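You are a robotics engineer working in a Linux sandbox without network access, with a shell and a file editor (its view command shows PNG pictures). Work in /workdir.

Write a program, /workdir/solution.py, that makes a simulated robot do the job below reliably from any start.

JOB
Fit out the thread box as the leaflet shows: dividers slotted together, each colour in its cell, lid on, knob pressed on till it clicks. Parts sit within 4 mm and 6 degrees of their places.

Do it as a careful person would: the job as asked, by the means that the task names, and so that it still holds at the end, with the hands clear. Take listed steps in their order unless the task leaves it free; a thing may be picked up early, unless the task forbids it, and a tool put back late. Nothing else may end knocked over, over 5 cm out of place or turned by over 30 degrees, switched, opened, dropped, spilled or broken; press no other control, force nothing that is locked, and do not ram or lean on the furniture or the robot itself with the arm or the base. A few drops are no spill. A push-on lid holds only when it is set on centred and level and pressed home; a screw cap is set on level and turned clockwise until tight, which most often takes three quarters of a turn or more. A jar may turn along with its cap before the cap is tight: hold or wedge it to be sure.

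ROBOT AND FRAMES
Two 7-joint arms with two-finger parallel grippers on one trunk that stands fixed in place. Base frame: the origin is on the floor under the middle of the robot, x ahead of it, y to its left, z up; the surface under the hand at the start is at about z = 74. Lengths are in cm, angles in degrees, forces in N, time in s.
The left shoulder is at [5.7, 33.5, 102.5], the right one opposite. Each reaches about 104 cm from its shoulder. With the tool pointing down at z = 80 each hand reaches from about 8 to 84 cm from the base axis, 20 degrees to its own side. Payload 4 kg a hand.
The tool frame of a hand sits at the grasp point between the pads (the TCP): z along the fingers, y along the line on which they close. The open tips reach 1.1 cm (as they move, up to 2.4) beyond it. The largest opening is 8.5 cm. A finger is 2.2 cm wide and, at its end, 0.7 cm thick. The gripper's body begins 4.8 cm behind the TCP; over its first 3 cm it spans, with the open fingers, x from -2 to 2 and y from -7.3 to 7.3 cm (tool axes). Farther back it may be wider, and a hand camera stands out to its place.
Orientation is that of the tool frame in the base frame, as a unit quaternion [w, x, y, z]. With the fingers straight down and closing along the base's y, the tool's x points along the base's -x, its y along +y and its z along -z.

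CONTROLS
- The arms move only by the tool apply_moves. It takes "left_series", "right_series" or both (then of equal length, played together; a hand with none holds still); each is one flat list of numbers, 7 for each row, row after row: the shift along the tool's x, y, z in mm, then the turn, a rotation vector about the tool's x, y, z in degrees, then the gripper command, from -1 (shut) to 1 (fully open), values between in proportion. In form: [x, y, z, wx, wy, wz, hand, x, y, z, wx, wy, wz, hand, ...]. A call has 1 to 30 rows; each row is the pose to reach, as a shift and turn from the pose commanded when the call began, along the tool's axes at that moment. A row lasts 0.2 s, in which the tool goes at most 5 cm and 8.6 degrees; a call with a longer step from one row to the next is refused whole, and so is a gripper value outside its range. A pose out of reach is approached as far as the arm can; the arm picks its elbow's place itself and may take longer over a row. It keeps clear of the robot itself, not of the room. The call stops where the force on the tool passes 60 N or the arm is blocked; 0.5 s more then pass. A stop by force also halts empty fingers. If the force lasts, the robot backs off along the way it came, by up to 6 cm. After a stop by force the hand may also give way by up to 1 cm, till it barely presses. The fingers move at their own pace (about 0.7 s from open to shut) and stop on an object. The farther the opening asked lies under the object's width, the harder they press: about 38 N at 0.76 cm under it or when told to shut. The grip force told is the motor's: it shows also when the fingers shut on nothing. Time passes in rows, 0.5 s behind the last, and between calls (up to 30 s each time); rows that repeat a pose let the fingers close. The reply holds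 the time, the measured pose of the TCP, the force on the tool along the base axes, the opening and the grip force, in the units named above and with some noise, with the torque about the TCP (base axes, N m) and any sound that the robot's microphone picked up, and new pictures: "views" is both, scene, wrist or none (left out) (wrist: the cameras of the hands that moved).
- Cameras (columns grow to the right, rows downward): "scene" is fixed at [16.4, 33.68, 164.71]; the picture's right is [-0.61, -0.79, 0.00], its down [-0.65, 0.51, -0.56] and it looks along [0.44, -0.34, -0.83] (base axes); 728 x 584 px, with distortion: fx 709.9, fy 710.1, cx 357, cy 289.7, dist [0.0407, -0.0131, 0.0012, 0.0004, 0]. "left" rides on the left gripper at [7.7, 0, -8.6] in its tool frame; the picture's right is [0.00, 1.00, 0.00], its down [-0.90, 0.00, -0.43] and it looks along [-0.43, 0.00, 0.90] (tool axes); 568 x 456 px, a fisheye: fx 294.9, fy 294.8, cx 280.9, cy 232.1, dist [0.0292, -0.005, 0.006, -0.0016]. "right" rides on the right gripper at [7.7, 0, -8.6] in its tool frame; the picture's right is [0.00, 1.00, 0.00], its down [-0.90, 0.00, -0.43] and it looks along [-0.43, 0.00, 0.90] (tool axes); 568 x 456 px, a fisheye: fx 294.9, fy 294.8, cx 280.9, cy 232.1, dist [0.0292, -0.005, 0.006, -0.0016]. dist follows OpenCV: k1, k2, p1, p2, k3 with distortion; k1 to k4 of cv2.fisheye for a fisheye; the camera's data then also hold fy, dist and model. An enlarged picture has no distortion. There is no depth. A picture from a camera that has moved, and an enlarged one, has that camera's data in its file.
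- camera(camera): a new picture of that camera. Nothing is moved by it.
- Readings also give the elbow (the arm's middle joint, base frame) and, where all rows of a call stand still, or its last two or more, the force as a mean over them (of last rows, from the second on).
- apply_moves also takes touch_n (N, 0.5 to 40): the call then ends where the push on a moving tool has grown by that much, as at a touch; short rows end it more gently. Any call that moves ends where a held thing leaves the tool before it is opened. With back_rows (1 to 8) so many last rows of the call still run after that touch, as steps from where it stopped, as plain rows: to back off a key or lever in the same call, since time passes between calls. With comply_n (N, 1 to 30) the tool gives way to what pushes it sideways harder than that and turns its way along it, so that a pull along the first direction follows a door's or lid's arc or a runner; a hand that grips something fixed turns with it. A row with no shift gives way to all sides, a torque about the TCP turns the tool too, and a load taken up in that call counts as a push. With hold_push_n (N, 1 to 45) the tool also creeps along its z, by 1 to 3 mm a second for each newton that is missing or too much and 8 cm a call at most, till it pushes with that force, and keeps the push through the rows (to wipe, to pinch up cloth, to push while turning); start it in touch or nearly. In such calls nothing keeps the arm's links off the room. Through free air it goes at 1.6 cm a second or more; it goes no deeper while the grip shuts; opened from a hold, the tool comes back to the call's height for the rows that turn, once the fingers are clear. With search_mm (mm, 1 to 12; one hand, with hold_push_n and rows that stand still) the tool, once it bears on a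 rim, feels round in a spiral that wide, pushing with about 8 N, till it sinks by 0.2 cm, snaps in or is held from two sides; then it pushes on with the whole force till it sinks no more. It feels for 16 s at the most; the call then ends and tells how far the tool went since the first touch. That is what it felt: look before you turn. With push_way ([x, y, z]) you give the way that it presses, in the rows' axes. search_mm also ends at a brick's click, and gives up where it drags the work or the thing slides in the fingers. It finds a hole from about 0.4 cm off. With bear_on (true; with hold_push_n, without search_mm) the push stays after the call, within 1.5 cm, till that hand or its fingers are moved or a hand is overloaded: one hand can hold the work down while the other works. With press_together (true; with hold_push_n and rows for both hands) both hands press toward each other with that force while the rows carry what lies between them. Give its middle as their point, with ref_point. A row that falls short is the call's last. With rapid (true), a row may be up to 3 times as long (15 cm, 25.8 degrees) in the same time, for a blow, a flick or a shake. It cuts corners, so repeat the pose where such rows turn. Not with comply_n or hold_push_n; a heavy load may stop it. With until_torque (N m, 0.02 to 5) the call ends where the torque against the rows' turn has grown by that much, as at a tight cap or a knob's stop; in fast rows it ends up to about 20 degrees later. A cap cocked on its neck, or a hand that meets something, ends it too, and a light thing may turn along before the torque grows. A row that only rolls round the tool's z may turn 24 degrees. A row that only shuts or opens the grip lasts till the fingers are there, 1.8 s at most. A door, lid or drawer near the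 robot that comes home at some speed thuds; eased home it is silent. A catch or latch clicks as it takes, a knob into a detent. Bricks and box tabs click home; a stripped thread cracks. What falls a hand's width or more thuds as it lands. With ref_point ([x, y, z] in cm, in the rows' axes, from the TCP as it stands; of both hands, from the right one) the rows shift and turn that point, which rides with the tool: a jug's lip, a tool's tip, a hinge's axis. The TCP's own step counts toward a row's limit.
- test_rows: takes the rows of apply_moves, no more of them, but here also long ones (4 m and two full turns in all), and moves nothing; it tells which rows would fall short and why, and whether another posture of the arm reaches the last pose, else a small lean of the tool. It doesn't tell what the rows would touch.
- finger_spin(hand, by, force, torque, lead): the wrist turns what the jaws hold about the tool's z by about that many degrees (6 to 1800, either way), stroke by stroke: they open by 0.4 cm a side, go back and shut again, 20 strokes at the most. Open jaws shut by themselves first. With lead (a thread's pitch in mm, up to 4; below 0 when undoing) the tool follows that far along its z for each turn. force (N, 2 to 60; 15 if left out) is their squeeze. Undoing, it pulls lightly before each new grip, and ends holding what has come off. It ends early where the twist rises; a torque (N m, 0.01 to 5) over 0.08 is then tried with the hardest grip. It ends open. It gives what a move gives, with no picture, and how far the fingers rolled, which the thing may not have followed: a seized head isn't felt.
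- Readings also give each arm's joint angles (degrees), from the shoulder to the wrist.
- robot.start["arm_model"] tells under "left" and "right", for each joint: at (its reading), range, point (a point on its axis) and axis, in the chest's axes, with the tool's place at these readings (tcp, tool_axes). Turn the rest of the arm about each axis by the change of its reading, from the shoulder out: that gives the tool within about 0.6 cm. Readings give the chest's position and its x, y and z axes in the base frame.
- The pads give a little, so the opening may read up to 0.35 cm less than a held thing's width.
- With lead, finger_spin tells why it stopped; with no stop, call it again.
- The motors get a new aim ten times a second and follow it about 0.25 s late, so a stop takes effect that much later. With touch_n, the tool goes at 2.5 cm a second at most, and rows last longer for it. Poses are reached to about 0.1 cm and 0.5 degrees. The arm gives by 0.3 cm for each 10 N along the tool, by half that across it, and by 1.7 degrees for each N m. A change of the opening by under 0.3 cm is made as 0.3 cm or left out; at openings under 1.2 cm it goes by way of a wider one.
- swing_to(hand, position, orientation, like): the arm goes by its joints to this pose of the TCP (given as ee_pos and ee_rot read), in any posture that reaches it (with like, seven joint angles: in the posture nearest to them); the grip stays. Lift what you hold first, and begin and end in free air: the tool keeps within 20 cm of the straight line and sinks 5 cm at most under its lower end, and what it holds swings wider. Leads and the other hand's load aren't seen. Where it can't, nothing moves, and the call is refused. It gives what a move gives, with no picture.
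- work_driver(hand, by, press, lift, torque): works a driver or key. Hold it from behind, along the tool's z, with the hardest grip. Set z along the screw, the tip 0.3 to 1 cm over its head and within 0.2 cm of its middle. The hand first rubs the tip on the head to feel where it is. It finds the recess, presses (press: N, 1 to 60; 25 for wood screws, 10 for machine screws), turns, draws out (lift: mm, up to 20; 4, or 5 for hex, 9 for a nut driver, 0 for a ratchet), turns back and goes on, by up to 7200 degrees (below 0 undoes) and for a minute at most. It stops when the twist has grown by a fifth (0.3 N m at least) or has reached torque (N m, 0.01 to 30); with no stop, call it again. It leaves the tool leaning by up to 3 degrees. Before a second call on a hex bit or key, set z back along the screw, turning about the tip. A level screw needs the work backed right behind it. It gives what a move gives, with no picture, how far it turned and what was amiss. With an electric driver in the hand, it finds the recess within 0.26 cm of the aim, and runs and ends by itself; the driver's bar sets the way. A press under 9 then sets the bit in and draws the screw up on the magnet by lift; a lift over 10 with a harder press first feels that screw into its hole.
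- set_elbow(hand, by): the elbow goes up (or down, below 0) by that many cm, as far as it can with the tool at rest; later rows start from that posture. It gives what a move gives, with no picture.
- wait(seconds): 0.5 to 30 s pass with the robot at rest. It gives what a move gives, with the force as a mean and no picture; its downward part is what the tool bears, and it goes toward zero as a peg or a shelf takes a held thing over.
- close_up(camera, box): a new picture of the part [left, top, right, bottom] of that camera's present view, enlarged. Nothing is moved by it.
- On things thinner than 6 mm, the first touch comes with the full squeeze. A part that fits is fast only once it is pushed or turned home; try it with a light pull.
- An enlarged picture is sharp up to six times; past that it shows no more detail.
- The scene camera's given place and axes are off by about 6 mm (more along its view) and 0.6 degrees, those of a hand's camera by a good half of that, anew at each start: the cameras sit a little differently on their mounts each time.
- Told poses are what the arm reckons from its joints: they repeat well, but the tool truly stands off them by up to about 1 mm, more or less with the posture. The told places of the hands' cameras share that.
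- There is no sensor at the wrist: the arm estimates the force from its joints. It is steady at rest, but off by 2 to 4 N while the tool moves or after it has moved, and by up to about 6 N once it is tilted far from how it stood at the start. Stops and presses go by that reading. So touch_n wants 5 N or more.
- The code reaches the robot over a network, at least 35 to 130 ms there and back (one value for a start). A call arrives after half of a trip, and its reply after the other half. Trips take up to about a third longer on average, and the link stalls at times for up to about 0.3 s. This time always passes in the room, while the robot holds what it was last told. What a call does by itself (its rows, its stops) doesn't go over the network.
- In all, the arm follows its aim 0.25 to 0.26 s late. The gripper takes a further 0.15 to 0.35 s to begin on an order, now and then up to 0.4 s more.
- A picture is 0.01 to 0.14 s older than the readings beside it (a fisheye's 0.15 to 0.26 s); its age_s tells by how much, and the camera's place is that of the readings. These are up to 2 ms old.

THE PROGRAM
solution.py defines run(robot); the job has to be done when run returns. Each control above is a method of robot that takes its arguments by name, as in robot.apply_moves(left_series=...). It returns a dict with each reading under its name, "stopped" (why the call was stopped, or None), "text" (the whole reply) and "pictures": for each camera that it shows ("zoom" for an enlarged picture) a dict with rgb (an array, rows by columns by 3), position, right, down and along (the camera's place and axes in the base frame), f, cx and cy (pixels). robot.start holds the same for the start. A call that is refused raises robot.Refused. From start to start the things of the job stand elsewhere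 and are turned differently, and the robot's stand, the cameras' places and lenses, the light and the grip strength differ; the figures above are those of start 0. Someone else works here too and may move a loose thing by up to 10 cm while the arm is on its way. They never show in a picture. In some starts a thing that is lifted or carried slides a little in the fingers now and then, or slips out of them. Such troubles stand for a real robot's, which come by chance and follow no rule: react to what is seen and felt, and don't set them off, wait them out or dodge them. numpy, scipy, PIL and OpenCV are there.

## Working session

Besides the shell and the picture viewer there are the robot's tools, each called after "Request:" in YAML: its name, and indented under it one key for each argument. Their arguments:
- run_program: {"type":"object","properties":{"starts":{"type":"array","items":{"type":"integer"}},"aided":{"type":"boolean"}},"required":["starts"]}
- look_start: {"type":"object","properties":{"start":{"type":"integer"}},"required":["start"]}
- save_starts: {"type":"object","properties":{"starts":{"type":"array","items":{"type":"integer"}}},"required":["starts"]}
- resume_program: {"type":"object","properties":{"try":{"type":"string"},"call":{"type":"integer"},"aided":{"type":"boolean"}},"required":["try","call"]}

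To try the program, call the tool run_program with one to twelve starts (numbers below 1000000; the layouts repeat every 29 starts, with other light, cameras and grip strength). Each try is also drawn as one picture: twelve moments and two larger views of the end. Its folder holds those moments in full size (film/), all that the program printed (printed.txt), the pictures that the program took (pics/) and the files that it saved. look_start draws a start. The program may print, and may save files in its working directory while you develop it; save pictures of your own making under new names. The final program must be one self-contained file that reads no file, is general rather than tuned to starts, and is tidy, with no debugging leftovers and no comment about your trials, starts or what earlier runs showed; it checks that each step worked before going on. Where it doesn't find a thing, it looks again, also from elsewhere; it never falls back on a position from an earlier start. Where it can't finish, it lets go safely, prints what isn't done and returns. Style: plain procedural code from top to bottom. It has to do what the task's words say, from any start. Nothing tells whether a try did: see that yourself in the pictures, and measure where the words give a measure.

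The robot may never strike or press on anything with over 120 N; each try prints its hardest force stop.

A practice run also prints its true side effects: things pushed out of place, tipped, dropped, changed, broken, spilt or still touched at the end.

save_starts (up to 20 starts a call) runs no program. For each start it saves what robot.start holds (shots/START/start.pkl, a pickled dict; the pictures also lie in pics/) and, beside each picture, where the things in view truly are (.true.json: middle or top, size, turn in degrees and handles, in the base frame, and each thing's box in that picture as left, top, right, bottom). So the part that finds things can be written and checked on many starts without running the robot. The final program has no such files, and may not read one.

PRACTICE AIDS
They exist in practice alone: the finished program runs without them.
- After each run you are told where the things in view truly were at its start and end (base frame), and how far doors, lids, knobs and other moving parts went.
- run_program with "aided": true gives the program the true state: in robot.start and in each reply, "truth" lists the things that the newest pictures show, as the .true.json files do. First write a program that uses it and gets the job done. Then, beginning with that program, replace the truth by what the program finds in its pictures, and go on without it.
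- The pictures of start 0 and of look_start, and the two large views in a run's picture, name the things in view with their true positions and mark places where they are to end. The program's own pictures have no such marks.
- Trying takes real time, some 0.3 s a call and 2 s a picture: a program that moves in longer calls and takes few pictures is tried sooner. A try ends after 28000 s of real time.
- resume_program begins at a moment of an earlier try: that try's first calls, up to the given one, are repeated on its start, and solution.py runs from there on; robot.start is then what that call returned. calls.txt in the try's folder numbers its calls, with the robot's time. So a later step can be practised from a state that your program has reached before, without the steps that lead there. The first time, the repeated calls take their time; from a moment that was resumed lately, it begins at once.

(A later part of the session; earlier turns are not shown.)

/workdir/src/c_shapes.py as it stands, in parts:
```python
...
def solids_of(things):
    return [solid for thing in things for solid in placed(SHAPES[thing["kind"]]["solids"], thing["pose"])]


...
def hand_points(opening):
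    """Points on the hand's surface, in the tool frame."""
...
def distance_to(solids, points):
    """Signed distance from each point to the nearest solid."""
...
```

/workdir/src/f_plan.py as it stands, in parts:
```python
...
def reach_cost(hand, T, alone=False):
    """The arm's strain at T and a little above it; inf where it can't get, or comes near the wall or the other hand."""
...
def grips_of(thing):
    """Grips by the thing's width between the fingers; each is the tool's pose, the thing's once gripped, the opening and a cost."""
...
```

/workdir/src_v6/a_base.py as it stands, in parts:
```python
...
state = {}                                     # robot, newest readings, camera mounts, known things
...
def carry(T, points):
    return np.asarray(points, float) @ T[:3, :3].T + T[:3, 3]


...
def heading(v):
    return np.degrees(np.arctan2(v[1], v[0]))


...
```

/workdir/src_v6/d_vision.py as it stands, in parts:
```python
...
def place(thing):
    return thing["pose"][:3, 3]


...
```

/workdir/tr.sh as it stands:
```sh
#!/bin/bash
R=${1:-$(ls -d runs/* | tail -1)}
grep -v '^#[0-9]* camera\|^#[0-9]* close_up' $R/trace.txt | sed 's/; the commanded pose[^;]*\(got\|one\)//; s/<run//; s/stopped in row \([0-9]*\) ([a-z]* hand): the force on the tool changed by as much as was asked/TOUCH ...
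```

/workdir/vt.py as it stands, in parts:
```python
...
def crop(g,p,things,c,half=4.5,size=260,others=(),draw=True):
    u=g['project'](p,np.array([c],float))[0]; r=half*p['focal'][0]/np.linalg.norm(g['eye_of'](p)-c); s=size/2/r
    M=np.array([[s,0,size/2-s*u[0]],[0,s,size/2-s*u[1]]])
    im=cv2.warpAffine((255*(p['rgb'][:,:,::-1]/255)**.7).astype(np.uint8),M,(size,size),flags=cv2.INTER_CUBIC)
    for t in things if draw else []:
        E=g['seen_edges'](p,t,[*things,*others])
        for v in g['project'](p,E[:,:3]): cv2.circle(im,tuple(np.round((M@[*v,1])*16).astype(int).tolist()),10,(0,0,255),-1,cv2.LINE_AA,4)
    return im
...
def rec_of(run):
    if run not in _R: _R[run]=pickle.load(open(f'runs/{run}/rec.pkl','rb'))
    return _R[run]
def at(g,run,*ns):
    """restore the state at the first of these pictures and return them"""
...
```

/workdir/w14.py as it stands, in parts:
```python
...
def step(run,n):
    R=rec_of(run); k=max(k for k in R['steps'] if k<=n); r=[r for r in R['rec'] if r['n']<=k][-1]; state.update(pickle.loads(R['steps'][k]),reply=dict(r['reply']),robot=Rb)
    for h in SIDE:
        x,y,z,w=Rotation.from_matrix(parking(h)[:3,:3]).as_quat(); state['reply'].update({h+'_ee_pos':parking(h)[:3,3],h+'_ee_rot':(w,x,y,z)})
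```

```bash
cd /workdir; export OMP_NUM_THREADS=1; ./tr.sh runs/031_start189 | sed -n '/^#143 /,+14p' | cut -c1-190; grep 'INSPECT.*white' runs/031_start178/trace.txt | head -2; cat > w15.py <<'E'
from w14 import *
run='031_start178'; n=int([l for l in open(f'runs/{run}/trace.txt') if l.startswith('INSPECT') and 'white' in l][0].split()[1])
P=at(g,run,*[r['n'] for r in rec_of(run)['rec'] if n<r['n']<n+9]); step(run,n); t=state['things']['white']; print(t['pose'])
cv2.imwrite('view/a.png',np.hstack([crop(g,p,[t],place(t),9,450,draw=0) for p in P[:3]]))
for w,grips in grips_of(t).items():
  out=[]
  for T,p,o,c in grips:
    Q=carry(T,np.vstack([hand_points(round(o,1)),hand_points(w)]))
    D={n:round(distance_to(solids_of([u]),Q).min(),2) for n,u in state['things'].items() if u is not t}
    out.append((min(D.values()),T[:3,3],round(heading(T[:3,0])),round(np.degrees(np.arcsin(T[2,0]))),round(reach_cost('left',T,True),1),round(reach_cost('right',T,True),1),{k:v for k,v in D.items() if v<.5}))
  for o in sorted(out,key=lambda o:-o[0])[:5]: print(w,*o)
E
python3 w15.py | sed 's/np.float64//g'
```

```text
#143 t385 swing<steer_elbow r n0  p[42.99, -17.4, 96.14] y104p30r27 F[-2.7, -1.7, 0.1] g3.01/0 q[35, 18, 52, 128, -68, 63, 174] e-26  
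#144 t386 swing<steer_elbow r n0  p[42.98, -17.41, 96.14] y104p29r27 F[-2.6, -1.6, 0.2] g3.01/0 q[34, 18, 52, 128, -68, 63, 174] e-26  
#145 t404 swing<steer_elbow r n0  p[42.94, -17.48, 96.2] y104p29r27 F[-1.7, -1.6, 1.0] g3.01/0 q[52, 42, 93, 129, -76, 97, -175] e-11  
#146 t408 travel<hand_over r n13  p[42.69, -11.64, 93.51] y160p-0r60 F[-1.1, -2.0, 1.0] g3.01/0 q[36, 44, 66, 139, -92, 99, -109] e-16 d[ 0.4  0.2 -0.1][0.1 0.  0.2]  
   hold [147, 148] ev0.31>0.47 d[0.05 0.08 0.  ][ 0.98 -0.18  0.14] before  err[-0.    0.11 -0.09] y-20.0 t62 after second lower divider [48.03  2.94 91.07] y159.7 t61.3 | err[ 0.03  0.04 -0
#149 t410 hand_over<work r n7  p[46.02, -2.51, 94.26] y160p-0r61 F[-2.4, -1.1, -0.6] g3.01/0 q[52, 44, 62, 133, -108, 90, -123] e-10 d[ 0.1 -0.   0.1][-0.2  0.2 -0.2]  
#150 t413 hand_over<work r n12 {'touch_n': 8} p[47.2, 0.76, 92.31] y160p-0r61 F[-3.1, -1.6, 0.9] g3.01/0 q[55, 48, 59, 131, -115, 89, -124] e-8 d[-0.3 -0.2 -0.2][ 0.  -0.2 -0.2]  
#151 t415 set_opening<hand_over r n4  p[47.19, 0.77, 92.31] y160p-0r62 F[-3.1, -1.8, 0.7] g0.4/30 q[55, 48, 59, 131, -115, 89, -124] e-8 d[-0.1  0.1  0. ][ 0.1 -0.2  0. ]  
#152 t417 set_opening<hand_over l n4  p[43.44, 5.78, 91.95] y-20p0r51 F[0.4, -2.3, 2.1] g5.57/0 q[-5, 39, -16, 102, -46, 62, 42] e36 d[0. 0. 0.][0. 0. 0.]  
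#153 t419 hand_over<work l n8  p[46.59, 14.57, 99.5] y-20p0r51 F[2.0, -1.2, 0.9] g5.57/0 q[-13, 35, -13, 92, -40, 80, 38] e39 d[-0.1  0.4 -0.3][-0.1  0.1  0.1]  
STEP at 153
#154 t421 set_opening<open_wide l n4  p[46.59, 14.55, 99.51] y-20p0r51 F[1.9, -1.2, 0.9] g8.51/0 q[-13, 35, -13, 92, -40, 80, 38] e39 d[ 0.  -0.2  0.1][0. 0. 0.]  
#155 t427 travel<watch_box l n30  p[49.98, 19.34, 100.33] y120p-30r0 F[0.2, 1.5, 0.9] g8.51/0 q[12, 13, 14, 109, -40, 50, -94] e32 d[ 0.6 -0.1 -0.7][ 0.  -0.3 -0.1]  
#156 t428 travel<watch_box l n2  p[49.9, 19.38, 100.46] y120p-30r-0 F[1.1, 0.7, 1.4] g8.51/0 q[12, 13, 14, 109, -39, 51, -95] e32 d[-0.2  0.3  0.6][-0.2  0.1 -0.2]  
#157 t430 swing<steer_elbow r n0  p[47.15, 0.77, 92.33] y160p-0r62 F[-0.9, -1.1, 0.1] g0.4/30 q[41, 38, 37, 130, -114, 73, -117] e-16  
INSPECT 876 white [62.2   5.6  80.46] y80.0 t53.7 | err[0.1  0.1  0.16] y49.0 t127 ev0.36
INSPECT 926 white [62.21  5.62 80.45] y80.3 t53.4 | err[0.11 0.12 0.15] y49.0 t127 ev0.37
[[ 0.11 -0.98  0.17 62.27]
 [ 0.6   0.2   0.78  5.49]
 [-0.8   0.02  0.6  80.47]
 [ 0.    0.    0.    1.  ]]
3.5 0.06 [62.75  7.69 82.45] 78 -45 1.3 inf {'green': (0.47), 'blue': (0.44), 'second upper divider': (0.44), 'pink': (0.06)}
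3.5 0.06 [62.68  7.37 82.7 ] 78 -30 0.0 inf {'pink': (0.06)}
3.5 0.06 [62.68  7.37 82.7 ] -102 30 0.0 inf {'pink': (0.06)}
3.5 0.06 [62.75  7.69 82.45] -102 45 0.0 inf {'green': (0.47), 'blue': (0.44), 'second upper divider': (0.44), 'pink': (0.06)}
3.5 -0.08 [62.51  6.58 82.91] 78 0 0.0 0.4 {'pink': (-0.08)}
```

View /workdir/view/a.png

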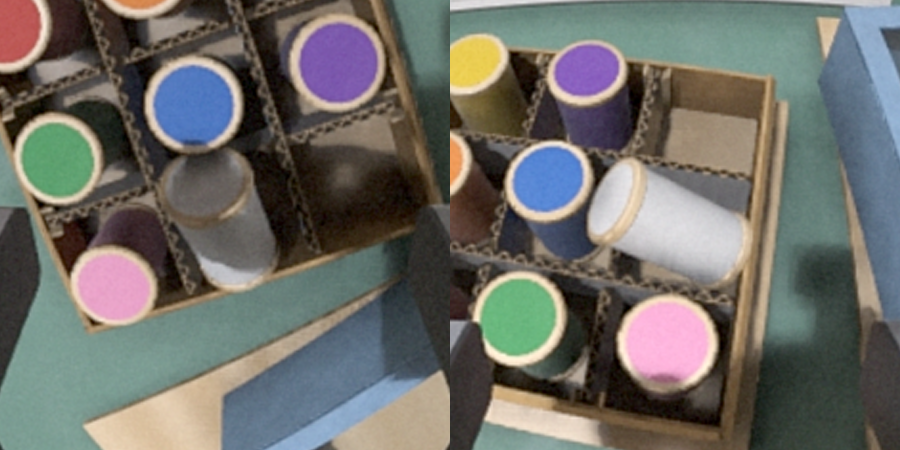

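```bash
cd /workdir && wc -l src/*.py && cat src/a_base.py src/b_motion.py
```

```text
    94 src/a_base.py
   171 src/b_motion.py
   189 src/c_shapes.py
   206 src/d_vision.py
    93 src/dev_log.py
   318 src/e_find.py
   220 src/f_plan.py
   277 src/g_look.py
   338 src/h_job.py
    46 src/t_geom.py
    42 src/t_mech.py
    28 src/t_mech2.py
    23 src/t_mech3.py
    17 src/t_survey.py
  2062 total
"""Fit out the thread box: dividers, nine reels, lid and knob, in the leaflet's order.

Lengths are in cm and angles in degrees; poses are 4 x 4 matrices in the base frame.
Things are found by fitting the edges of their known shapes to hand-camera pictures.
"""
import contextlib
import functools
import itertools

import cv2
import numpy as np
from scipy.optimize import linear_sum_assignment
from scipy.spatial.transform import Rotation

X, Y, Z = np.eye(3)
SIDE = {"left": 1, "right": -1}
TABLE, BOARD = 74.0, 0.6                       # height of the table, thickness of the parts boards
UPPER_ARM, FOREARM, WRIST = 42.1, 31.4, 30.95
OTHER = {"left": "right", "right": "left"}
NEAREST_WALL = -49                             # a wall stands along the table's right edge; its y till that has been seen
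SWIVELS = np.arange(-45.0, 46, 5)              # of the elbow, outward from its highest place

state = {}                                     # robot, newest readings, camera mounts, known things


class Setback(Exception):
    """A step went otherwise than planned: the things have to be looked at anew."""


# ---------------------------------------------------------------- geometry

def turn(vector):
    return Rotation.from_rotvec(np.asarray(vector, float), degrees=True).as_matrix()


def turn_vector(R):
    return Rotation.from_matrix(R).as_rotvec(degrees=True)


def frame(p=(0, 0, 0), R=np.eye(3)):
    T = np.eye(4)
    T[:3, :3], T[:3, 3] = R, p
    return T


def inverse(T):
    return frame(-T[:3, :3].T @ T[:3, 3], T[:3, :3].T)


def carry(T, points):
    return np.asarray(points, float) @ T[:3, :3].T + T[:3, 3]


def nudged(T, step):
    """T shifted and turned along its own axes by the six numbers of step."""
    return T @ frame(step[:3], turn(step[3:]))


def shifted(T, by):
    return frame(T[:3, 3] + by, T[:3, :3])


def unit(v):
    return v / (np.linalg.norm(v, axis=-1, keepdims=True) + 1e-12)


def wrap(angle, period=360.0):
    return (angle + period / 2) % period - period / 2


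def heading(v):
    return np.degrees(np.arctan2(v[1], v[0]))


def angle_between(a, b):
    return np.degrees(np.arccos(np.clip(np.sum(unit(a) * unit(b), -1), -1, 1)))


def angle_about(a, b, axis):
    return np.degrees(np.arctan2(np.sum(np.cross(a, b) * axis, -1), np.sum(a * b, -1)))


def grid(*ranges):
    return np.array(list(itertools.product(*ranges)), float)


def aim(yaw, pitch=0.0, roll=0.0):
    """Fingers down with the camera toward yaw; a positive pitch swings them toward the camera's side."""
    return turn(Z * yaw) @ np.diag([1.0, -1, -1]) @ turn(X * roll) @ turn(Y * pitch)


LENS = frame((7.7, 0, -8.6), np.array([[0, 1, 0], [-0.9028, 0, -0.43], [-0.43, 0, 0.9028]]).T)   # camera in the tool frame
MOUNT_PLAY = np.array([0.3, 0.3, 0.4, 0.4, 0.4, 0.4])


# ---------------------------------------------------------------- arms

def call(name, **arguments):
    reply = getattr(state["robot"], name)(**arguments)
    state["reply"] = {**state["reply"], **reply}
    state["heard"] += reply["text"].partition("heard:")[2]
    if state["load"]:
        state["load"]["thing"]["pose"] = tool(state["load"]["hand"]) @ state["load"]["hold"]
    return reply


def tool(hand):
    w, x, y, z = state["reply"][hand + "_ee_rot"]
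    return frame(state["reply"][hand + "_ee_pos"], Rotation.from_quat([x, y, z, w]).as_matrix())


def gap(hand):
    return state["reply"][hand + "_finger_gap"]


def joints(hand):
    return np.array(state["reply"][hand + "_joint angles"])


def wrist_of(T):
    return T[:3, 3] - WRIST * T[:3, 2]


def postures(hand, T):
    """For each swivel: the joint angles that give the tool pose T, and the elbow's place."""
    side, span = SIDE[hand], wrist_of(T) - state["shoulder"][hand]
    along, reach = unit(span), min(np.linalg.norm(span), UPPER_ARM + FOREARM - 0.1)
    up = unit(Z - along[2] * along)
    foot = (UPPER_ARM ** 2 - FOREARM ** 2 + reach ** 2) / (2 * reach)
    out = np.outer(np.cos(np.radians(SWIVELS)), up) + np.outer(np.sin(np.radians(SWIVELS)), side * np.cross(up, along))
    elbow = foot * along + np.sqrt(UPPER_ARM ** 2 - foot ** 2) * out
    upper, fore = unit(elbow), unit(span - elbow)
    axis2, axis4 = unit(np.cross(Z, upper)), unit(np.cross(upper, fore))
    axis6 = unit(np.cross(fore, T[:3, 2]))
    axis6 *= np.where(angle_between(axis6, axis4) > 120, -1, 1)[:, None]
    q = np.stack([-side * np.degrees(np.arctan2(upper[:, 1], upper[:, 0])), angle_between(upper, Z),
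                  side * angle_about(axis2, axis4, upper), angle_between(upper, fore),
                  side * angle_about(axis4, axis6, fore), angle_about(fore, T[:3, 2], axis6),
                  side * angle_about(axis6, -T[:3, 1], T[:3, 2])], 1)
    return q, state["shoulder"][hand] + elbow


def posture(hand, T):
    """The easiest joint angles that give the tool pose T, and their strain (inf: out of reach, or too near the wall)."""
    wrist = wrist_of(T)
    if not 31 < np.linalg.norm(wrist - state["shoulder"][hand]) < UPPER_ARM + FOREARM - 0.9 or wrist[1] < state["wall"] + 9.5:
        return None, np.inf
    q, elbows = postures(hand, T)
    room = elbows[:, 1] - state["wall"]
    strain = ((SWIVELS - 5) / 45) ** 2 + (np.maximum(abs(q) - [90, 90, 90, 120, 70, 95, 115], 0) ** 2).sum(1) / 900
    strain += (np.maximum(45 - q[:, 3], 0) / 20) ** 2 + np.clip((30 - q[:, 5]) / 15, 0, 2) ** 2 + (np.maximum(20 - room, 0) / 8) ** 2
    strain[(abs(q) > [150, 110, 150, 138, 150, 110, 158]).any(1) | (room < 11.5) | (abs(SWIVELS) > 35)] = np.inf
    return q[strain.argmin()], strain.min()


def arm_at(hand, q):
    """The tool's pose at these joint angles, and a point on each joint's axis with its direction."""
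    model, T, points, axes = state["robot"].start["arm_model"][hand], frame(state["robot"].start["chest position"]), [], []
    for point, axis, angle in zip(np.array(model["point"]), np.array(model["axis"]), q - model["at"]):
        points.append(carry(T, point))
        axes.append(T[:3, :3] @ axis)
        R = turn(axis * angle)
        T = T @ frame(point - R @ point, R)
    return T @ frame(model["tcp"], np.transpose(model["tool_axes"])), np.array(points), np.array(axes)


def leeways(hand, q, poses):
    """The arm follows rows with the least turning of its joints: how far from trouble it is at each (under 0: in trouble)."""
    found = []
    for goal in poses:
        for share in (0.5, 1):
            T, points, axes = arm_at(hand, q)
            slopes = np.hstack([np.cross(axes, T[:3, 3] - points) / 100, axes])
            error = np.r_[(goal - T)[:3, 3] / 100, np.radians(turn_vector(goal[:3, :3] @ T[:3, :3].T))]
            q = q + share * np.degrees(slopes @ np.linalg.solve(slopes.T @ slopes + 1e-5 * np.eye(6), error))
        shoulder, elbow, wrist = points[1::2]
        swivel = angle_between(np.cross(elbow - shoulder, wrist - shoulder), np.cross(Z, wrist - shoulder))
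        found.append(min((([168, 120, 168, 143, 135, 114, 168] - abs(q)) / 15).min(), (50 - swivel) / 20, (elbow[1] - state["wall"] - 10) / 5))
    return np.array(found)


def outlook(hand, q, poses):
    """How many of the poses the arm can follow from these joint angles, and its least leeway on them."""
    leeway = leeways(hand, q, [tool(hand), *poses])
    count = int(np.argmax(np.append(leeway[1:], -99) < min(leeway[0] - 0.1, 0)))
    return count, round(min(leeway[:count + 1].min(), 0.6), 1)


def swing(hand, goal, like):
    """Carry the hand through free air by its joints, into a posture like that one."""
    x, y, z, w = Rotation.from_matrix(goal[:3, :3]).as_quat()
    with contextlib.suppress(state["robot"].Refused):
        return call("swing_to", hand=hand, position=goal[:3, 3].tolist(), orientation=[float(v) for v in (w, x, y, z)],
                    like=like.tolist())["stopped"]


def steer_elbow(hand, poses):
    """If need be, swivel the elbow to where the arm can follow the poses farthest. Returns how many it can follow."""
    here, q = tool(hand), joints(hand)
    now = outlook(hand, q, poses)
    if now[0] < len(poses):
        options, elbows = postures(hand, here)
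        at = np.linalg.norm(elbows - state["reply"][hand + "_elbow"], axis=1).argmin()
        near = [i for i in range(0, len(options), 2) if abs(options[i] - q)[4] < 100]
        best, _, to = max([(now, 0, at)] + [(outlook(hand, options[i], poses), -abs(i - at), i) for i in near])
        for i in np.rint(np.linspace(at, to, -(-abs(to - at) // 3) + 1)[1:]).astype(int):
            swing(hand, here, options[i])
        now = outlook(hand, joints(hand), poses)
    return now[0]


def lean_and_yaw(hand, T):
    """The tool's lean off the vertical and its yaw, counted without a jump over the wrist's whole range."""
    lean = unit(np.cross(-Z, T[:3, 2])) * angle_between(-Z, T[:3, 2])
    outward = heading(wrist_of(T) - state["shoulder"][hand])
    return lean, outward + wrap(heading(turn(-lean) @ T[:3, 0]) - outward)


def send(hand, poses, **options):
    start = inverse(tool(hand))
    command = float(np.clip(state["opening"][hand] / 4.25 - 1, -1, 1))
    rows = []
    for T in poses:
        step = start @ T
        rows += [*(10 * step[:3, 3]), *turn_vector(step[:3, :3]), command]
    return call("apply_moves", **{hand + "_series": [float(v) for v in rows]}, **options)["stopped"]


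def way_to(hand, goal, step):
    """Poses that lead straight to the pose goal, easing in and out."""
    start = tool(hand)
    (lean, yaw), (end_lean, end_yaw) = lean_and_yaw(hand, start), lean_and_yaw(hand, goal)
    way, tip, twist = goal[:3, 3] - start[:3, 3], end_lean - lean, end_yaw - yaw
    count = int(1.25 * max(np.linalg.norm(way) / step, (abs(twist) + np.linalg.norm(tip)) / 7.5)) + 1
    shares = np.arange(1, count + 1) / count
    shares -= 0.04 * np.sin(2 * np.pi * shares)
    return [frame(start[:3, 3] + s * way, turn(lean + s * tip) @ aim(yaw + s * twist)) for s in shares]


def move(hand, goal, step=4.0, **options):
    """Go straight to the pose goal. Returns why the move was stopped, or None."""
    poses = way_to(hand, goal, step)
    for first in range(0, len(poses), 30):
        stopped = send(hand, poses[first:first + 30], **options)
        if stopped:
            return stopped
    return None


def set_opening(hand, opening):
    state["opening"][hand] = opening
    here = tool(hand)
    return send(hand, [here] * 4)


def start_state(robot):
    model = robot.start["arm_model"]
    chest = np.array(robot.start["chest position"])
    state.clear()
    state.update(robot=robot, reply=robot.start, things={}, done=[], load=None, heard="",
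                 wall=NEAREST_WALL, rails=[], shunned=[], first_seen={}, last_seen={}, front_known=False, contents_checked=False,
                 opening={hand: 8.5 for hand in SIDE}, mount={hand: np.eye(4) for hand in SIDE},
                 lens={hand: lens_of(robot.start["pictures"][hand]) for hand in SIDE},
                 wood={hand: np.array([0.12, -0.19, 0]) for hand in SIDE},
                 shoulder={hand: chest + model[hand]["point"][1] for hand in SIDE})
```

```bash
cd /workdir && cat src/f_plan.py
```

```text
# ---------------------------------------------------------------- where things belong, and how to take them there

ORDER = [*DIVIDERS, *THREAD, "lid", "knob"]
WIDTH = {"divider": 0.4, "reel": 3.5, "lid": 0.5, "knob": 2.4}       # where the fingers hold it
SPINS = range(0, 360, 15)
ENTRY = 4.3                                                          # so far over its place a load is clear of the box
MEETING = (48, 3, 91)                                                # where one hand passes a divider to the other


def not_done():
    return [name for name in ORDER if name not in state["done"]]


def places_of(name):
    """The poses that count as a thing's place: in the box, seen with its label in front, or on the lid."""
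    if name == "knob":
        return [state["things"]["lid"]["pose"] @ frame(7.6 * Z, turn(Z * spin)) for spin in SPINS]
    if name == "lid":
        poses = [frame(2 * Z, turn(Z * spin)) for spin in range(0, 360, 90)]
    elif name in THREAD:
        row, column = divmod(list(THREAD).index(name), 3)
        poses = [frame((5.4 * (column - 1), 5.4 * (1 - row), 4.9), tipped(spin, flip)) for spin in SPINS for flip in (0, 180)]
    else:
        side = 2.7 if "first" in name else -2.7
        poses = [frame((0, side, 3.8), tipped(spin, 0)) if "lower" in name else frame((side, 0, 3.8), tipped(spin + 90, 180))
                 for spin in (0, 180)]
    return [state["things"]["box"]["pose"] @ pose for pose in poses]


def nearest_pose(poses, to):
    return max(poses, key=lambda pose: np.sum(pose[:3, :3] * to[:3, :3]))


def in_place(name):
    thing = state["things"][name]
    off = inverse(nearest_pose(places_of(name), thing["pose"])) @ thing["pose"]
    askew = angle_between(off[:3, 2], Z) if thing["kind"] in ("reel", "knob") else np.linalg.norm(turn_vector(off[:3, :3]))
    if name == "lid":      # its skirt can only be down if it is round the walls
        return np.linalg.norm(off[:2, 3]) < 1 and abs(off[2, 3]) < 0.34 and askew < 5 and tilt_of(thing) < 2
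    return np.linalg.norm(off[:3, 3]) < 0.34 and askew < 5


def obstacles_to(thing):
    return bulk_of(other for other in state["things"].values() if other is not thing) + state["rails"]


def spare_places(thing, tilts):
    """Poses with these tilts on free parts of the table, where a thing can be set down to be gripped anew."""
    spots = grid(range(38, 60, 2), range(-44, 45, 2), [TABLE])
    level = np.all([ground_at(spots + rim) == TABLE for rim in circle(2.5, 0, 8)[:, :3]], 0)
    merit = np.minimum(distance_to(obstacles_to(thing), spots + 2 * Z), 13) - 0.15 * np.linalg.norm(spots - place(thing), axis=1) - 99 * ~level
    poses = []
    for _ in range(3):
        spot = spots[merit.argmax()]
        merit[np.linalg.norm(spots - spot, axis=1) < 9] = -999
        poses += [frame(spot + RESTS[thing["kind"]][abs(tilt)] * Z, tipped(spin, tilt)) for spin in range(0, 360, 30) for tilt in tilts]
    return [pose for pose in poses if (ground_at(carry(pose, SHAPES[thing["kind"]]["edges"][:, :3])) == TABLE).all()] or poses


def meeting_places(name, hand):
    """Poses in the air in which this hand offers a divider's top edge to the other one."""
    return [frame(MEETING, turn(Z * yaw) @ turn(X * lean * SIDE[hand]) @ tipped(spin, 180 * ("upper" in name)))
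            for yaw, lean, spin in grid((-20, 0, 20), (45, 60), (0, 180))]


def next_places(name, hand, aside):
    """Lists of poses to bring a thing to next, the best first: its place, a quarter turn nearer upright, or just into the open."""
    thing = state["things"][name]
    if name == "lid" and aside:
        return [[state["first_seen"][name] @ frame(R=turn(Z * spin)) for spin in range(0, 360, 90)]]
    if ready(thing):
        return [spare_places(thing, [180 * (tilt_of(thing) > 90)]) if aside else places_of(name)]
    if thing["kind"] == "divider":
        return [meeting_places(name, hand)]
    if thing["kind"] == "reel":
        return [spare_places(thing, (0, 180)), spare_places(thing, (90, -90))]
    if tilt_of(thing) > 125:
        return [[shifted(pose, 0.25 * Z) for pose in spare_places(thing, (90, -90))], spare_places(thing, (180,))]
    return [spare_places(thing, (0,)), spare_places(thing, (60, -60))]


def grip_at(tips, R, width):
    return frame(tips - R[:, 2] * tip_reach(width), R)


def face_grips(pose):
    """A divider by the middle of its top edge; a hand that has to lean tips it over its bottom edge as it shuts."""
    for end, pitch, roll in itertools.product((0, 180), range(-45, 50, 5), range(-24, 25, 4)):
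        foot = pose @ frame(R=tipped(end, 180 * (pose[2, 2] < 0))) @ frame(-1.8 * Z)
        leaning = foot @ frame(R=turn(X * roll))
        grip = leaning @ grip_at(3.6 * Z + 1.6 * aim(0, pitch)[:, 2], aim(0, pitch), 0.4)
        yield grip, leaning @ inverse(foot) @ pose, 2 + 0.07 * abs(roll), (roll / 10) ** 2 + (pitch / 35) ** 2


def edge_grips(pose):
    """A divider that lies flat by its long edges, near one end."""
    for end, along, pitch, roll in itertools.product((0, 180), (-7.9, -7.4, -6.4, -5.3, 5.3, 6.4, 7.4, 7.9), (-10, 0, 10), range(-35, 36, 7)):
        level = pose @ frame(R=turn(X * -90 * np.sign(pose[2, 1])) @ turn(Z * end) @ turn(X * roll))
        grip = level @ grip_at((along, 0, -0.031 * abs(roll)), aim(0, pitch), 3.6)
        yield grip, shifted(pose, 0.25 * Z), 4.4, (pitch / 7) ** 2 + (roll / 10) ** 2 + abs(along) - 5.3 + 0.5 * (along > 0)


def lid_grips(pose):
    """By its peg, with the fingers' lowest corner on the collar."""
    for yaw, pitch in itertools.product(SPINS, range(-25, 26, 5)):
        R = aim(yaw, pitch)
        tips = (6.45 + 0.6 * np.sin(np.radians(abs(pitch)))) * Z + 0.5 * np.sign(pitch) * R[:, 0]
        yield pose @ grip_at(tips, R, 0.5), pose, 1.5, (pitch / 8) ** 2


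def round_grips(thing):
    """Across the axis of a reel or the knob: from any side when it stands, else from either end."""
    pose, upright = thing["pose"], min(tilt_of(thing), 180 - tilt_of(thing)) < 8
    axis = pose[:3, 2] * (-1 if thing["kind"] == "reel" and pose[2, 2] < 0 else 1)
    if thing["kind"] == "knob":
        choices = [(along, depth, aside, 4 * (0.55 - depth) + abs(aside))
                   for along, depth in ((0.45, 0.55), (0.45, 0.35), (0.15, 0.25)) for aside in (-0.3, 0, 0.3)]
    elif upright:
        choices = [(1.9, 0.8, 0, 0), (2.3, 0.7, 0, 0.6), (2.5, 0.5, 0, 2)]
    else:
        choices = [(along, 0.7, 0, 0) for along in (-1.4, 0, 1.4)]
    yaws = SPINS if upright else heading(axis) + np.array([0, 180])
    for yaw, pitch, (along, depth, aside, cost) in itertools.product(yaws, (-45, -30, -15, 0, 15, 30, 45, 60), choices):
        R = aim(yaw, pitch)
        grip = grip_at(place(thing) + along * axis + R @ (aside, 0, depth), R, WIDTH[thing["kind"]])
        square = unit(np.cross(R[:, 1], pose[:3, 2]))
        gripped = frame(place(thing), np.stack([square, np.cross(pose[:3, 2], square), pose[:3, 2]], 1))
        yield grip, gripped, WIDTH[thing["kind"]] + 1.5, cost + (pitch / 35) ** 2


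def end_grips(pose):
    """A lying reel by its two ends."""
    for side, pitch, depth in itertools.product((90, -90), (-30, -15, 0, 15, 30), (0.4, -0.4)):
        R = aim(heading(pose[:3, 2]) + side, pitch)
        R = turn(R[:, 0] * angle_about(R[:, 1], pose[:3, 2] * np.sign(R[:, 1] @ pose[:3, 2]), R[:, 0])) @ R
        yield grip_at(pose[:3, 3] + depth * R[:, 2], R, 5.8), pose, 7, 6 - depth + (pitch / 35) ** 2


def hand_line(T):
    return carry(T, np.outer((0, -10, -20, -30), Z))


def reach_cost(hand, T, alone=False):
    """The arm's strain at T and a little above it; inf where it can't get, or comes near the wall or the other hand."""
    apart = np.linalg.norm(hand_line(T)[:, None] - hand_line(tool(OTHER[hand])), axis=-1).min()
    if (apart < 16 and not alone) or carry(T, hand_points(8.5))[:, 1].min() < state["wall"] + 1.5:
        return np.inf
    camera_low = max(-0.5 - T[2, 0], 0)
    return max(posture(hand, T)[1], posture(hand, shifted(T, ENTRY * Z))[1]) + 30 * camera_low ** 2


def room_cost(T, openings, obstacles, highest_ground):
    """Grows as the hand comes near the obstacles; inf where it would touch them or the ground."""
    local = np.vstack([hand_points(round(opening, 1)) for opening in openings])
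    points, allowance = carry(T, local), 0.05 * np.maximum(-local[:, 2], 0)
    low = points[:, 2] < max(TABLE + 13, T[2, 3])
    points, allowance = points[low], allowance[low]
    near = [solid for solid in obstacles if np.linalg.norm(solid[0][:3, 3] - T[:3, 3]) < 15 + solid[1].max()]
    room = (distance_to(near, points) - allowance).min() if near else 9
    floor = (points[:, 2] - np.minimum(ground_at(points), highest_ground) - allowance).min()
    return (0.6 / room) ** 2 + 0.15 / floor if room > 0.1 and floor > 0.1 else np.inf


def pose_costs(hand, thing, width):
    """A function that tells how hard a tool pose is for this hand, with the thing between fingers that open so far."""
    obstacles, known = obstacles_to(thing), {}
    highest_ground = heights(thing).min() if lies_flat(thing) else np.inf

    def cost(T, opening=width + 0.9):
        key = (np.rint(T[:3] * 20 + 0.123).astype(int).tobytes(), opening)
        if key not in known:
            known[key] = reach_cost(hand, T) if T[2, 2] < -0.4 else np.inf
            if np.isfinite(known[key]):
                known[key] += room_cost(T, (width, opening), obstacles, highest_ground)
                known[key] += sum(3 for bad in state["shunned"] if np.allclose(T, bad, atol=[0.3, 0.3, 0.3, 2]))
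        return known[key]
    return cost


def best_goal(cost, hold, goals, start):
    """The cost of the easiest of the goal poses for a thing held like this by a tool now at start, and that pose."""
    ends = [goal @ inverse(hold) for goal in goals]
    costs = [cost(end) + 0.2 * np.linalg.norm(end[:3, 0] - start[:3, 0]) for end in ends]
    return min(costs), goals[np.argmin(costs)]


def grips_of(thing):
    """Grips by the thing's width between the fingers; each is the tool's pose, the thing's once gripped, the opening and a cost."""
    kind, pose = thing["kind"], thing["pose"]
    if kind == "divider":
        return {3.55: edge_grips(pose)} if lies_flat(thing) else {WIDTH[kind]: face_grips(pose)}
    if kind == "reel" and abs(tilt_of(thing) - 90) < 30:
        return {WIDTH[kind]: round_grips(thing), 5.8: end_grips(pose)}
    return {WIDTH[kind]: lid_grips(pose) if kind == "lid" else round_grips(thing)}


def plan_carry(hand, thing, goals):
    """The easiest way for this hand to take the thing and set it down in one of the goal poses; its cost is inf if there is none."""
    best = dict(cost=np.inf)
    for width, grips in grips_of(thing).items():
        cost = pose_costs(hand, thing, width)
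        grips = [(extra + cost(grip, opening), grip, pose, opening) for grip, pose, opening, extra in grips]
        for first, grip, pose, opening in sorted(grips, key=lambda option: option[0]):
            if first >= best["cost"]:
                break
            hold = inverse(grip) @ pose
            total = first + best_goal(cost, hold, goals, grip)[0]
            if total < best["cost"]:
                best = dict(cost=total, grip=inverse(thing["pose"]) @ grip, hold=hold, width=width, opening=opening)
    return dict(best, hand=hand, thing=thing, goals=goals)


def viewpoint(hand, eye, target, alone=False):
    """The easiest tool pose with the camera at eye and the target well in its picture, or None."""
    poses = [frame(eye - R @ LENS[:3, 3], R) for R in (aim(*angles) for angles in grid(SPINS, range(-30, 46, 15)))]
    askance = [angle_between(carry(inverse(T @ LENS), target), (0, -0.1, 1)) for T in poses]
    costs = [reach_cost(hand, T, alone) + (angle / 15) ** 2 if angle < 35 else np.inf for T, angle in zip(poses, askance)]
    return poses[np.argmin(costs)] if min(costs) < 12 else None
```

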